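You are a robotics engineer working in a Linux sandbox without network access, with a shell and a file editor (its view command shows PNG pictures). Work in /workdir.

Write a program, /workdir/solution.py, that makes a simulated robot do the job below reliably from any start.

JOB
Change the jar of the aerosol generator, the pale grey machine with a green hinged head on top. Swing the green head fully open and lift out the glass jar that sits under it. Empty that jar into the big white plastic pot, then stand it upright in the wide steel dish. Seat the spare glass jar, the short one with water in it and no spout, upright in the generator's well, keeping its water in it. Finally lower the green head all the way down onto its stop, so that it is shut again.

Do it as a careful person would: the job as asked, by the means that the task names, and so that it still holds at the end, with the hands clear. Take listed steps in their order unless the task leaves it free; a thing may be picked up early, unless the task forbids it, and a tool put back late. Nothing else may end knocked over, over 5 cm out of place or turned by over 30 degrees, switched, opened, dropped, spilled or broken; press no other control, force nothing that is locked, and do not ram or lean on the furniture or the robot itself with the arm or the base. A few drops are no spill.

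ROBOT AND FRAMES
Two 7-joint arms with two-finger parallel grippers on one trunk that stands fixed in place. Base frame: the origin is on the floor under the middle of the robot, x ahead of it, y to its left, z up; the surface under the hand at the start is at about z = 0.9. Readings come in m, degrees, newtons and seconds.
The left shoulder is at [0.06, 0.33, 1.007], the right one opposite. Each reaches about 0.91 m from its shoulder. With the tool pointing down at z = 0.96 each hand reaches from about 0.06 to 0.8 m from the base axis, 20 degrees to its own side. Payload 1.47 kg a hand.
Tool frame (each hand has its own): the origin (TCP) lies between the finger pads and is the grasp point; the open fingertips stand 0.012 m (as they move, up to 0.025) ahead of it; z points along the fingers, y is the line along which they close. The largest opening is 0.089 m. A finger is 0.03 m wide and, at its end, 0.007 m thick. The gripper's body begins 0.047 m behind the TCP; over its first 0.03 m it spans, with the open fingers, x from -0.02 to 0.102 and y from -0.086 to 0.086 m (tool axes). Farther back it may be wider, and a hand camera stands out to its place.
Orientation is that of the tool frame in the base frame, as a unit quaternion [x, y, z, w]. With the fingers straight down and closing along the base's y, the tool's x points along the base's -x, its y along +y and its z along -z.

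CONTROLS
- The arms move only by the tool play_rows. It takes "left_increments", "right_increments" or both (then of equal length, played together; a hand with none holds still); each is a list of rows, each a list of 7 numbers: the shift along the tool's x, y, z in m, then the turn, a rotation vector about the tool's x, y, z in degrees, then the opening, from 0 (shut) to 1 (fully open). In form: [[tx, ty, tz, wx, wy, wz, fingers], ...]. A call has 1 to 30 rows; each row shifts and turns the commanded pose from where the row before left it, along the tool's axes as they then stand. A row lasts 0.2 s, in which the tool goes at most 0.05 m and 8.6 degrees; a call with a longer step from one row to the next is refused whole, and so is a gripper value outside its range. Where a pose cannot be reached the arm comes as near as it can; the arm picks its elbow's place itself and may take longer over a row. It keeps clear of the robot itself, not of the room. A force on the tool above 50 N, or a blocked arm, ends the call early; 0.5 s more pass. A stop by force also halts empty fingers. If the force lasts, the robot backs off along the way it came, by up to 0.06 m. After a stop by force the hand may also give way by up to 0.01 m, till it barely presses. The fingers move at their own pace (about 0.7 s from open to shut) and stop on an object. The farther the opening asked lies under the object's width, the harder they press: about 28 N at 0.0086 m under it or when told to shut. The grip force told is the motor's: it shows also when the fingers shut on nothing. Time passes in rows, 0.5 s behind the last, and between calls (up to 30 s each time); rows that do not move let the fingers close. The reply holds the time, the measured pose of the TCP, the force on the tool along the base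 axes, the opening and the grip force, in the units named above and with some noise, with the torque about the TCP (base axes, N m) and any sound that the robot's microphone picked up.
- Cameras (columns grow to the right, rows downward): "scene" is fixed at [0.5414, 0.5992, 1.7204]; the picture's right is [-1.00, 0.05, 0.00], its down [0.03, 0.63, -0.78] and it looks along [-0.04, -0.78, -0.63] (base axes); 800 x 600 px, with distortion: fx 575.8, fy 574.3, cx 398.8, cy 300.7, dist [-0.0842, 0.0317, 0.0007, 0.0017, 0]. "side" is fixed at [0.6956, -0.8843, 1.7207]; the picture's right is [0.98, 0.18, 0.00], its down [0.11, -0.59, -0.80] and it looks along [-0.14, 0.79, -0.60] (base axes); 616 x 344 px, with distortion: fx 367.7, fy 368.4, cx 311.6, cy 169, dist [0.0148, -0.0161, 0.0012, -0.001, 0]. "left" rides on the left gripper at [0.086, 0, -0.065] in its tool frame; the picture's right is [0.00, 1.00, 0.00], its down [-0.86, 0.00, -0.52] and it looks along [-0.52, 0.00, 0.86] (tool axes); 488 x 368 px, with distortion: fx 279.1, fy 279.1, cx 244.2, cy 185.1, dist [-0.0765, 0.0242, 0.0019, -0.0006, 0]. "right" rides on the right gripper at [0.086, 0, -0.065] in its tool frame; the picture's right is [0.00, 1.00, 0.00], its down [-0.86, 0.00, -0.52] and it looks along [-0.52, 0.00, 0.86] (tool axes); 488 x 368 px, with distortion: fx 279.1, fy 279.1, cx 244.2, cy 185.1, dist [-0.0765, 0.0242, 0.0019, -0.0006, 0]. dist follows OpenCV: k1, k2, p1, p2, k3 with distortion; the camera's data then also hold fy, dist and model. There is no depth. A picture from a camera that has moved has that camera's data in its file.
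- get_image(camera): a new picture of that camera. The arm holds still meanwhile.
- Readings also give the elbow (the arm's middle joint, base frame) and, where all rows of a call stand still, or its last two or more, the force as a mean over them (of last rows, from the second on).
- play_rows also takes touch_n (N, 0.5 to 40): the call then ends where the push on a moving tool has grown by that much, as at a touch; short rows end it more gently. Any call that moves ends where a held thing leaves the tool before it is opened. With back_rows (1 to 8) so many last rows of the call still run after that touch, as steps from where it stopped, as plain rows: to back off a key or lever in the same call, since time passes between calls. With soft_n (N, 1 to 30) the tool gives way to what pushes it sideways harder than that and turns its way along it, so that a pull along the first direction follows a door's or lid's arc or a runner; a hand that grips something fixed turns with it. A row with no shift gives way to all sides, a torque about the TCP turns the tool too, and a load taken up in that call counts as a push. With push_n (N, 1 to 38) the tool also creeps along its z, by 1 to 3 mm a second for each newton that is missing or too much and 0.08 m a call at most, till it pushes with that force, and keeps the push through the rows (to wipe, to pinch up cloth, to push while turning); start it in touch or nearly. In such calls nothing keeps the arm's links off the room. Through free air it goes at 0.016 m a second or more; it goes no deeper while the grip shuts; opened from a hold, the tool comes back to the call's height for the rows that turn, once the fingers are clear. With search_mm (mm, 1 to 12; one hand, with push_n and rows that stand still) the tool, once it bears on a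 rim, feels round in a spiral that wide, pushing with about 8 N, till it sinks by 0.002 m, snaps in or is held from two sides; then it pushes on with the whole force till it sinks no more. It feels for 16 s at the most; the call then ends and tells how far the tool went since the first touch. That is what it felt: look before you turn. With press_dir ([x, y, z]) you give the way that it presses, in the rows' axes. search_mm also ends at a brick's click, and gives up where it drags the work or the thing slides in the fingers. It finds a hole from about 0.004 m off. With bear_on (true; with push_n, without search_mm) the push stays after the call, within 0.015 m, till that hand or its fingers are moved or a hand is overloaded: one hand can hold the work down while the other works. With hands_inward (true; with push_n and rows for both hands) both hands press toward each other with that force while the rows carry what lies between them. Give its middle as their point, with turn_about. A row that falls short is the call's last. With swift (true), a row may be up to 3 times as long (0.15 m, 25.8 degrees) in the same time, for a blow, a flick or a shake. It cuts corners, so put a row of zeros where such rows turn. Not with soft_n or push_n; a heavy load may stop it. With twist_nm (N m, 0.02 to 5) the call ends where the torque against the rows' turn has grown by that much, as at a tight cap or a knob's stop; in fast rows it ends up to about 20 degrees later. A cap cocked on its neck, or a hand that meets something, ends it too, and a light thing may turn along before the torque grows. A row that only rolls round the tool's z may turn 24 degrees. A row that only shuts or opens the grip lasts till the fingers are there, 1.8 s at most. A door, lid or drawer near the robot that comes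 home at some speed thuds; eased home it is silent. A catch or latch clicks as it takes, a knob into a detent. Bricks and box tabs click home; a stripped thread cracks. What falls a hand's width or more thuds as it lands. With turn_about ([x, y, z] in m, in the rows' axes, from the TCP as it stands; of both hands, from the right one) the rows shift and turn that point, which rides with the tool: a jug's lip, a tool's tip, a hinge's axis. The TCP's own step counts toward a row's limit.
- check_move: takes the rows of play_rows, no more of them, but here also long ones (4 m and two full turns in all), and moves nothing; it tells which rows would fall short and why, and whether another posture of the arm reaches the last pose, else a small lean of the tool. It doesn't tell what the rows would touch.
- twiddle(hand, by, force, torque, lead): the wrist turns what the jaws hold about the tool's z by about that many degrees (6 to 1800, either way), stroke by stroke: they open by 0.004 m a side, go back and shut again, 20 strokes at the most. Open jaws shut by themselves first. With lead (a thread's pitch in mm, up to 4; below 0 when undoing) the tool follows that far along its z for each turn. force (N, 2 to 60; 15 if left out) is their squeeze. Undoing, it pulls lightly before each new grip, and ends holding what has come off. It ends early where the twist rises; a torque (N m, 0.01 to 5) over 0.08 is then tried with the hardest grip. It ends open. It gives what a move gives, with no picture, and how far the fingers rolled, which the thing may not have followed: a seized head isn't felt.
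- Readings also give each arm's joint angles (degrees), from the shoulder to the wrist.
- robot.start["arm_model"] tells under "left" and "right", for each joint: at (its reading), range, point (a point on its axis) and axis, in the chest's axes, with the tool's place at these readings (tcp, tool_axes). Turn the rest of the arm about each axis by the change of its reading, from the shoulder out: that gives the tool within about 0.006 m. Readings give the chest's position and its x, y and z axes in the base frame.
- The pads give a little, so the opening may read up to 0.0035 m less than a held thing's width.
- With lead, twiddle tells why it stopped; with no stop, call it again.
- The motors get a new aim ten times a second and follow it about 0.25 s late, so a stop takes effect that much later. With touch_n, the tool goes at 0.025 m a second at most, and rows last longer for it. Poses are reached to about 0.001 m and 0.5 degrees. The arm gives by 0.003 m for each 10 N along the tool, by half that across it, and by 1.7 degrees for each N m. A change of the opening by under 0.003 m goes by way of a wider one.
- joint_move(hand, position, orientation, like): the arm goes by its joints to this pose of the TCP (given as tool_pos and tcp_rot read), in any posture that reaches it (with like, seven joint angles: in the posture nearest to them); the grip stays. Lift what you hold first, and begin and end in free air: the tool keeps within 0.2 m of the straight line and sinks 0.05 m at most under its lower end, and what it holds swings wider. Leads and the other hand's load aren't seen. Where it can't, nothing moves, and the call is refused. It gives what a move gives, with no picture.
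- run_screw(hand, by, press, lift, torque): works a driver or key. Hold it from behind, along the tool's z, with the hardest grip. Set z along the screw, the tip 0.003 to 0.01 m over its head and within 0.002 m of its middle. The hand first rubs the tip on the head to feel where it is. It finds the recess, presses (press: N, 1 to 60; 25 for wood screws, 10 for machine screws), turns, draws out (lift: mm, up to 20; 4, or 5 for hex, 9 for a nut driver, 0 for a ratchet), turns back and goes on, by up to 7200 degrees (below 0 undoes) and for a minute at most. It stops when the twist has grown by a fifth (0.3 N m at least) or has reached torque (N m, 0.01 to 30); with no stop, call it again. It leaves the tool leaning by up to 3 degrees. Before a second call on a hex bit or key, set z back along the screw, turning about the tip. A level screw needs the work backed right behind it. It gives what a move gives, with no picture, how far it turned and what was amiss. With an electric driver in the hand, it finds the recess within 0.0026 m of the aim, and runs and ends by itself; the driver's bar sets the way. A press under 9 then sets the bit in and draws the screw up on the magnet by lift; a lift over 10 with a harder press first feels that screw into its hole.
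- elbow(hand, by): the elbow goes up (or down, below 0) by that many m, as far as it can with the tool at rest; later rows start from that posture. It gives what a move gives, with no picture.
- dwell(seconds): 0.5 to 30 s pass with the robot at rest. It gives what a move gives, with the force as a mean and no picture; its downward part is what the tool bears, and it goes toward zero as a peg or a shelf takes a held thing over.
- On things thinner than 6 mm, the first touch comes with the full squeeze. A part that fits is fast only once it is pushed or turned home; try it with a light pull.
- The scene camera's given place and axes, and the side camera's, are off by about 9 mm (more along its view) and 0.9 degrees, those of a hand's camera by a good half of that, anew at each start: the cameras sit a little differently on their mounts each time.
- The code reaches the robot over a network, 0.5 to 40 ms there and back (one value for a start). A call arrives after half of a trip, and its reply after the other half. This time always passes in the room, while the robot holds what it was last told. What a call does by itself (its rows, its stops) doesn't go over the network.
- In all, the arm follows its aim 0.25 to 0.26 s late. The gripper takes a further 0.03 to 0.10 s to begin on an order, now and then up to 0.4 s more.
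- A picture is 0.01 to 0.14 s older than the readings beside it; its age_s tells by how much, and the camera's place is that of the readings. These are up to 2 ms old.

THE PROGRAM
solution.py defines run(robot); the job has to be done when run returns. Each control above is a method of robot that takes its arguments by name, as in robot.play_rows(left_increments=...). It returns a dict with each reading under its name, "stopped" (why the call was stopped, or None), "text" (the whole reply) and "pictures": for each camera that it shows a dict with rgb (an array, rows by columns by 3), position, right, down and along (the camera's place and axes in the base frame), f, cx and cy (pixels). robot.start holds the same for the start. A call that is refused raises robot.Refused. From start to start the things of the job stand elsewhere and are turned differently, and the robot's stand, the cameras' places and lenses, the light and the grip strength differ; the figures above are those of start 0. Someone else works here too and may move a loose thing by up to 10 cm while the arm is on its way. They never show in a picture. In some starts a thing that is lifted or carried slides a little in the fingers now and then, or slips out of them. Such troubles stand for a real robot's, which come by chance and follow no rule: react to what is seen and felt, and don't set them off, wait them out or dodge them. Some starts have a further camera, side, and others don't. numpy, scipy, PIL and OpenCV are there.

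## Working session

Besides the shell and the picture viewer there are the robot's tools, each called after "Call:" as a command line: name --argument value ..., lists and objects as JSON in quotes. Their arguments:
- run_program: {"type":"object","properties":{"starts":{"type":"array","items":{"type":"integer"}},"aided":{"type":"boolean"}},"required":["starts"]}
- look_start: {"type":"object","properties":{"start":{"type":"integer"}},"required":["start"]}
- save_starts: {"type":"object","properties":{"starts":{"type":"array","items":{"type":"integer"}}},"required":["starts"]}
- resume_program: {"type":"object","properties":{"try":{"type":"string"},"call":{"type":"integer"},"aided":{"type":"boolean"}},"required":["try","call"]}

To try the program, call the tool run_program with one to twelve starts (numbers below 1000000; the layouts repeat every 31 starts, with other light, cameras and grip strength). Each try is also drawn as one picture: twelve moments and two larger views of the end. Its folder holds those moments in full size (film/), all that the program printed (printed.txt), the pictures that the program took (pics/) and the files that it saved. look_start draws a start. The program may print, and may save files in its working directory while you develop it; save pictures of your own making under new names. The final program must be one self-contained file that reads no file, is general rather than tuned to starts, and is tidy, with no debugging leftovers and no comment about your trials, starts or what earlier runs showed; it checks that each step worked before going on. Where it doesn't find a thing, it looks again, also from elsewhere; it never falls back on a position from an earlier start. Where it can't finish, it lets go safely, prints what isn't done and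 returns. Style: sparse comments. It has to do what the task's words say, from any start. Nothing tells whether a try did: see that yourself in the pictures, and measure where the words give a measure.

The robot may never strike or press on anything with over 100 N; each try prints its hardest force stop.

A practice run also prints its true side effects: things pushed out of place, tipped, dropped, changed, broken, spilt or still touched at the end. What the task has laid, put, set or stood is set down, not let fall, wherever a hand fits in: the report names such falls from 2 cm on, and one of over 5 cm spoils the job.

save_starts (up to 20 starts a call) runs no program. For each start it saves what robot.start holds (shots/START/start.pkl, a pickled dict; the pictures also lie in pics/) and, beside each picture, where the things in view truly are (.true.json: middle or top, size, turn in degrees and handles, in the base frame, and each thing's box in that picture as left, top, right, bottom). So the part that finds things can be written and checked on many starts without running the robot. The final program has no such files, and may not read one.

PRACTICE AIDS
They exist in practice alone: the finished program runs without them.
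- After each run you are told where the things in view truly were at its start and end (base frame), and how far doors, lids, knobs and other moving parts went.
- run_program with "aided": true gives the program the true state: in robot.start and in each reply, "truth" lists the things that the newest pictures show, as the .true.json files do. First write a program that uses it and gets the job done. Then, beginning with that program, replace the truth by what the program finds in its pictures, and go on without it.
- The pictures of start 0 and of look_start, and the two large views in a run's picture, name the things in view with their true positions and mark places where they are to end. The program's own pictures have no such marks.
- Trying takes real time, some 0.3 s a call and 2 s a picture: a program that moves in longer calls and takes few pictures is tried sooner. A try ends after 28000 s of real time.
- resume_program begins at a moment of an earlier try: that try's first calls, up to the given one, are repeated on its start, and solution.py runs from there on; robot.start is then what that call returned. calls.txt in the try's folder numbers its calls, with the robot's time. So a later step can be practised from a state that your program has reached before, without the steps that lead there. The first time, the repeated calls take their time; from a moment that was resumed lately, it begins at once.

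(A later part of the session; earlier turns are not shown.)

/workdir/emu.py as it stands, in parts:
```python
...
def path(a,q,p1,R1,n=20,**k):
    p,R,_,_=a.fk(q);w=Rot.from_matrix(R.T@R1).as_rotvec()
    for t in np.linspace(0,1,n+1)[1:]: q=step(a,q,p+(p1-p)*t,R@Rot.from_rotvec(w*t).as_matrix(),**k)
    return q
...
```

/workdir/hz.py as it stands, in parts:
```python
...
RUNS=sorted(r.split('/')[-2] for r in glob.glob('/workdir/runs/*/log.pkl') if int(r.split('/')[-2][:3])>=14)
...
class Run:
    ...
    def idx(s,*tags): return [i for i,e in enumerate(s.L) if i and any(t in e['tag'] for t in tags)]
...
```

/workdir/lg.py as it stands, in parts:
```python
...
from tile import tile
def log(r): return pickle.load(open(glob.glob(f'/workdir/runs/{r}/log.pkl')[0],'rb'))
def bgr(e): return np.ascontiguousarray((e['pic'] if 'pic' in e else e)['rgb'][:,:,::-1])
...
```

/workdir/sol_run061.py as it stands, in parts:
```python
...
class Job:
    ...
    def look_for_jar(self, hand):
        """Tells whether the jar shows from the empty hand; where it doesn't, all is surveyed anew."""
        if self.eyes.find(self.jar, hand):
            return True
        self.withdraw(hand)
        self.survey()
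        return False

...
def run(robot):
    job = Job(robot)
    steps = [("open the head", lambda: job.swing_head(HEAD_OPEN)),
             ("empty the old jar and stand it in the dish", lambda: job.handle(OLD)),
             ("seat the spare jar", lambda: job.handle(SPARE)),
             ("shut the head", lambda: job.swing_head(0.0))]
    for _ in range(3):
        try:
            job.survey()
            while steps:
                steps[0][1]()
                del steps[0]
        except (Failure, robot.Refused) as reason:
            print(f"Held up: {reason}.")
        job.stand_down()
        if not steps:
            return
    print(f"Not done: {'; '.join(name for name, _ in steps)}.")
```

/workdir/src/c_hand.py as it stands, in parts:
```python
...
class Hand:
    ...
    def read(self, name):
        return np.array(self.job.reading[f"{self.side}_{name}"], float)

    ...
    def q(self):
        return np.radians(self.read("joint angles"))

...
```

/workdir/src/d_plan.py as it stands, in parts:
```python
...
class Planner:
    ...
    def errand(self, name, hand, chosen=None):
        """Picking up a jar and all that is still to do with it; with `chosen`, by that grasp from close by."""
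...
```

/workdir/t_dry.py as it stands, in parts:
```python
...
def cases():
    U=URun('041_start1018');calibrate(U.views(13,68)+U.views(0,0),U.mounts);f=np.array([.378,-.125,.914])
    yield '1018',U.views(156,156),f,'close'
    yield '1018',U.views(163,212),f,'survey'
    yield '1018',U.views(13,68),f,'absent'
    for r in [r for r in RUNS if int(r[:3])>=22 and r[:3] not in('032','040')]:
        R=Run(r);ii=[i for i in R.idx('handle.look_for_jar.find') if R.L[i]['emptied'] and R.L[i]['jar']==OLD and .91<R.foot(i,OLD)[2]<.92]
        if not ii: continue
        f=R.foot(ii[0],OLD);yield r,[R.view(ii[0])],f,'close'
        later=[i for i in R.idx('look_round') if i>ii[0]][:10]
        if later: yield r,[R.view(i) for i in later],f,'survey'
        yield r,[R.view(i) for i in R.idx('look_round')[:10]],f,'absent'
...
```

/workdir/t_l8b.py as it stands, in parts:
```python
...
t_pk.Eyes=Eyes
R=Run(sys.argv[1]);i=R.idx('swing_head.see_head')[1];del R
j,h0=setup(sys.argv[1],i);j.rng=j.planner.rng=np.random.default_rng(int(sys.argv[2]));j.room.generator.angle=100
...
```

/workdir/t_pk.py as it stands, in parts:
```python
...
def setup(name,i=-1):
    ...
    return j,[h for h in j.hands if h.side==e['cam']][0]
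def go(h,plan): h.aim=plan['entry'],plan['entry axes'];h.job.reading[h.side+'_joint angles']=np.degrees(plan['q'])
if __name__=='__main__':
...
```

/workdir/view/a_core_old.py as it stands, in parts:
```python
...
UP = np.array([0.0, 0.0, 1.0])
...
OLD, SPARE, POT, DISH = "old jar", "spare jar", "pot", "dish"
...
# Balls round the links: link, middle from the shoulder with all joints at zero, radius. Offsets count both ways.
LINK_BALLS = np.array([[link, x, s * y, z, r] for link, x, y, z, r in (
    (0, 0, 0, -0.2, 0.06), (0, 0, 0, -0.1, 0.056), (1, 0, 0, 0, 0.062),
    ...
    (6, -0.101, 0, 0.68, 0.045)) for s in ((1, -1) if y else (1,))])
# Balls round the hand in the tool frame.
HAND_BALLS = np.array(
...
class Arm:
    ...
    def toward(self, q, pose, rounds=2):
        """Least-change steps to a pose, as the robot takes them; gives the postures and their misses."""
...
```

View /workdir/view/t.png

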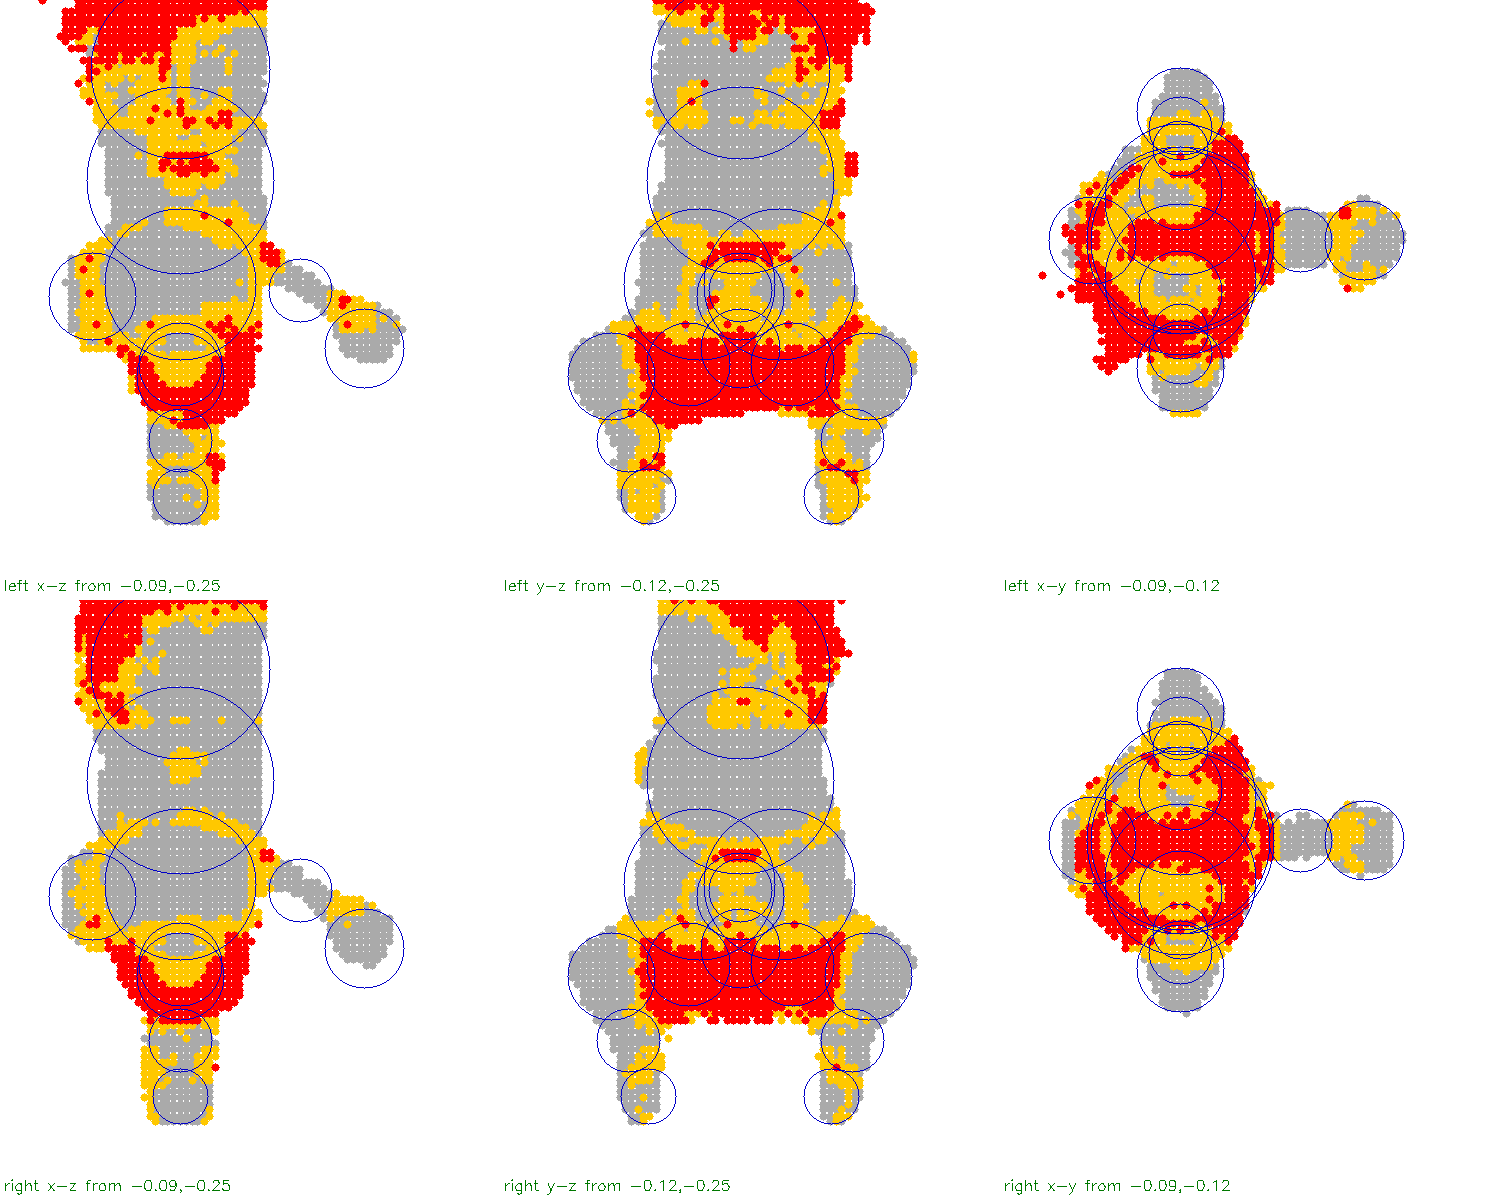

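```bash
cd /workdir && cat > t_all.py <<'E'
"""errand costs on the latest log of each layout, new model (and the chosen plan under the old self check); python t_all.py old|new part"""
import sys
from t_pk import *
import t_pk,hz
cv2.setNumThreads(1)
class Eyes:
    def __init__(s,j): pass
t_pk.Eyes=Eyes
if sys.argv[1]=='old':
    s=open('view/a_core_old.py').read();exec(s[s.index('LINK_BALLS ='):s.index('# Balls round the hand')],vars(hz))
last={}
for r in RUNS:
    if int(r[:3])>=22 and r[:3] not in('032','040') and 'Not done' not in open(f'runs/{r}/printed.txt').read() and os.path.getsize(f'runs/{r}/log.pkl')>2.4e7 and 'resume' not in r: last[int(r.split('start')[1])%31]=r
for n in sorted(last)[int(sys.argv[2])::2]:
    r=last[n];R=Run(r);i=R.idx('swing_head.see_head');k=[a for a in R.idx('handle.look_for_jar.find') if R.L[a]['emptied'] and R.L[a]['jar']==OLD];del R
    if len(i)<2 or not k: print(n,r,'skip');continue
    o=''
    for idx,name in((i[1],OLD),(k[0],SPARE)):
        j,h0=setup(r,idx);j.room.generator.angle=100
        if name==SPARE: h0.aim=h0.aim[0]+UP*.06,h0.aim[1];j.reading[h0.side+'_joint angles']=np.degrees(h0.arm.toward(h0.q[None],h0.aim,6)[0][0])
        B=[(j.planner.errand(name,h),h.side[0]) for h in j.hands if np.linalg.norm((j.room.generator.well-h.arm.shoulder)[:2])<.86];B.sort(key=lambda b:b[0]['cost'])
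        o+=' | %s %4.1f %s other %4.1f'%(B[0][1],B[0][0]['cost'],B[0][0]['worst'].round(1),B[-1][0]['cost'])
    print('%2d'%n,o,flush=True)
E
export OMP_NUM_THREADS=1 OPENBLAS_NUM_THREADS=1; (timeout 570 python t_all.py new 0 > view/a.txt 2>&1 &); timeout 570 python t_all.py new 1 > view/b.txt 2>&1; sleep 5; sort -n view/a.txt view/b.txt
```

```text
 0  | r  0.3 [0. 0. 0. 0.] other  0.8 | r  0.1 [0. 0. 0. 0.] other  0.2
 1  | r  0.8 [0.  0.3 0.4 0. ] other  1.3 | r  0.1 [0. 0. 0. 0.] other  0.2
 2  | l  0.3 [0. 0. 0. 0.] other  0.3 | l  0.1 [0. 0. 0. 0.] other  0.1
 4  | r  0.3 [0. 0. 0. 0.] other 13.4 | l  0.5 [0.3 0.  0.  0. ] other  0.7
 5  | l  0.2 [0. 0. 0. 0.] other  0.2 | l  0.1 [0.1 0.  0.  0. ] other  0.1
 6  | r  0.2 [0. 0. 0. 0.] other  0.2 | r  0.9 [0.  0.  0.6 0. ] other  0.9
 7  | l  0.4 [0.  0.  0.1 0. ] other  0.4 | l  0.1 [0. 0. 0. 0.] other  0.1
 8  | r  1.9 [0.  0.5 0.7 0. ] other 15.3 | r  0.1 [0. 0. 0. 0.] other  0.1
 9  | r  0.3 [0. 0. 0. 0.] other  0.3 | l  0.3 [0. 0. 0. 0.] other 115.5
10  | r  0.2 [0. 0. 0. 0.] other  0.2 | r  0.1 [0. 0. 0. 0.] other  0.1
11  | l  0.2 [0. 0. 0. 0.] other  0.2 | l  0.1 [0. 0. 0. 0.] other  0.1
12  | l  0.3 [0.  0.  0.  0.2] other  0.3 | l  0.1 [0. 0. 0. 0.] other  0.1
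13  | l  0.5 [0.  0.2 0.1 0. ] other 11.9 | l  0.1 [0.1 0.  0.  0. ] other  0.8
14  | r  0.3 [0.1 0.  0.1 0. ] other 12.7 | l  0.2 [0. 0. 0. 0.] other  1.4
15  | l  0.3 [0. 0. 0. 0.] other  1.4 | l  0.1 [0. 0. 0. 0.] other  1.9
16  | r  0.3 [0.  0.  0.1 0.2] other  0.3 | l  0.2 [0. 0. 0. 0.] other  3.3
17  | l  0.3 [0. 0. 0. 0.] other  0.6 | l  0.2 [0. 0. 0. 0.] other  0.3
18  | r  0.2 [0. 0. 0. 0.] other  0.3 | r  0.1 [0. 0. 0. 0.] other  0.2
19  | r  1.2 [0.  0.3 0.6 0. ] other 309.3 | l  0.2 [0. 0. 0. 0.] other  0.3
20  | r  0.5 [0.  0.  0.4 0. ] other 292.4 | r  0.2 [0. 0. 0. 0.] other  0.4
21  | l  0.3 [0. 0. 0. 0.] other  0.3 | l  0.5 [0.2 0.1 0.2 0. ] other 12.5
22  | r  0.3 [0. 0. 0. 0.] other  0.3 | r  0.2 [0. 0. 0. 0.] other  0.2
23  | l  0.3 [0. 0. 0. 0.] other  0.4 | l  1.3 [0.  0.5 0.5 0. ] other 12.2
24  | l  0.4 [0. 0. 0. 0.] other  1.8 | l  0.1 [0. 0. 0. 0.] other  0.8
25  | l  0.4 [0. 0. 0. 0.] other  0.5 | l  1.8 [0.6 0.  0.2 0. ] other  1.8
26  | r  0.2 [0. 0. 0. 0.] other  2.4 | r  0.2 [0. 0. 0. 0.] other  0.2
27  | l  0.3 [0.  0.2 0.  0. ] other  0.3 | l  0.1 [0. 0. 0. 0.] other  0.1
28  | l  0.3 [0. 0. 0. 0.] other  0.6 | l  0.1 [0. 0. 0. 0.] other 28.2
30  | l  0.3 [0. 0. 0. 0.] other  0.3 | l  0.1 [0. 0. 0. 0.] other  0.1
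```

```bash
cd /workdir && ls && cat bt.sh bf.sh && md5sum solution.py sol_run061.py && wc -l src/*
```

```text
ba.py
bf.sh
blk.py
bt.sh
crop.py
dev_aim.py
dev_closer.py
dev_fail.py
dev_head.py
dev_job0.py
dev_moved.py
dev_noside.py
dev_pot.py
dev_shape.py
dev_truth.py
dev_wrap.py
devlib.py
e1.py
e2.py
e3.py
e4.py
e5.py
e6.py
e7.py
e8.py
emu.py
hz.py
kin.py
lg.py
lint.py
lv.py
m1.py
memmon.sh
mont.py
ov.py
ov2.py
ov3.py
pics
runs
seq.py
shots
sol_run051.py
sol_run053.py
sol_run061.py
solution.py
src
src_bak_ctx5
src_bak_ctx6
src_bak_ctx7
src_bak_ctx8
src_bak_ctx9
start0
summ.py
t_1005.py
t_1005b.py
t_1014.py
t_1014b.py
t_1018.py
t_1021.py
t_1046.py
t_1060.py
t_1060b.py
t_all.py
t_c.py
t_c2.py
t_cal.py
t_cmp.py
t_cr.py
t_d.py
t_dish.py
t_dry.py
t_e.py
t_el.py
t_el2.py
t_el3.py
t_el4.py
t_f.py
t_f2.py
t_f3.py
t_fix.py
t_g.py
t_gr.py
t_gr2.py
t_gr3.py
t_gs.py
t_gs2.py
t_h.py
t_h2.py
t_h3.py
t_j.py
t_j2.py
t_j3.py
t_l8.py
t_l8b.py
t_lost.py
t_lost2.py
t_lost3.py
t_ly.py
t_m.py
t_mem.py
t_mv.py
t_p.py
t_pe.py
t_pk.py
t_pk2.py
t_pl.py
t_pl2.py
t_pm.py
t_pm2.py
t_s.py
t_sh.py
t_sh2.py
t_sh3.py
t_sh4.py
t_sh5.py
t_sh6.py
t_sm.py
t_sm2.py
t_sv.py
t_trim.py
t_v.py
t_wet.py
t_wet2.py
tile.py
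tplan.py
uz.py
view
wat.py
cd /workdir; sh bf.sh; cat dev_wrap.py "$@" >> solution.py
cd /workdir; cat src/a_core.py src/b1_view.py src/b2_fit.py src/b3_eyes.py src/c_hand.py src/d_plan.py src/e_job.py > solution.py
a1e42a9a40817a58a6a022151d693e53  solution.py
a1e42a9a40817a58a6a022151d693e53  sol_run061.py
  442 src/a_core.py
  251 src/b1_view.py
  263 src/b2_fit.py
  147 src/b3_eyes.py
  128 src/c_hand.py
  166 src/d_plan.py
  401 src/e_job.py
 1798 total
```

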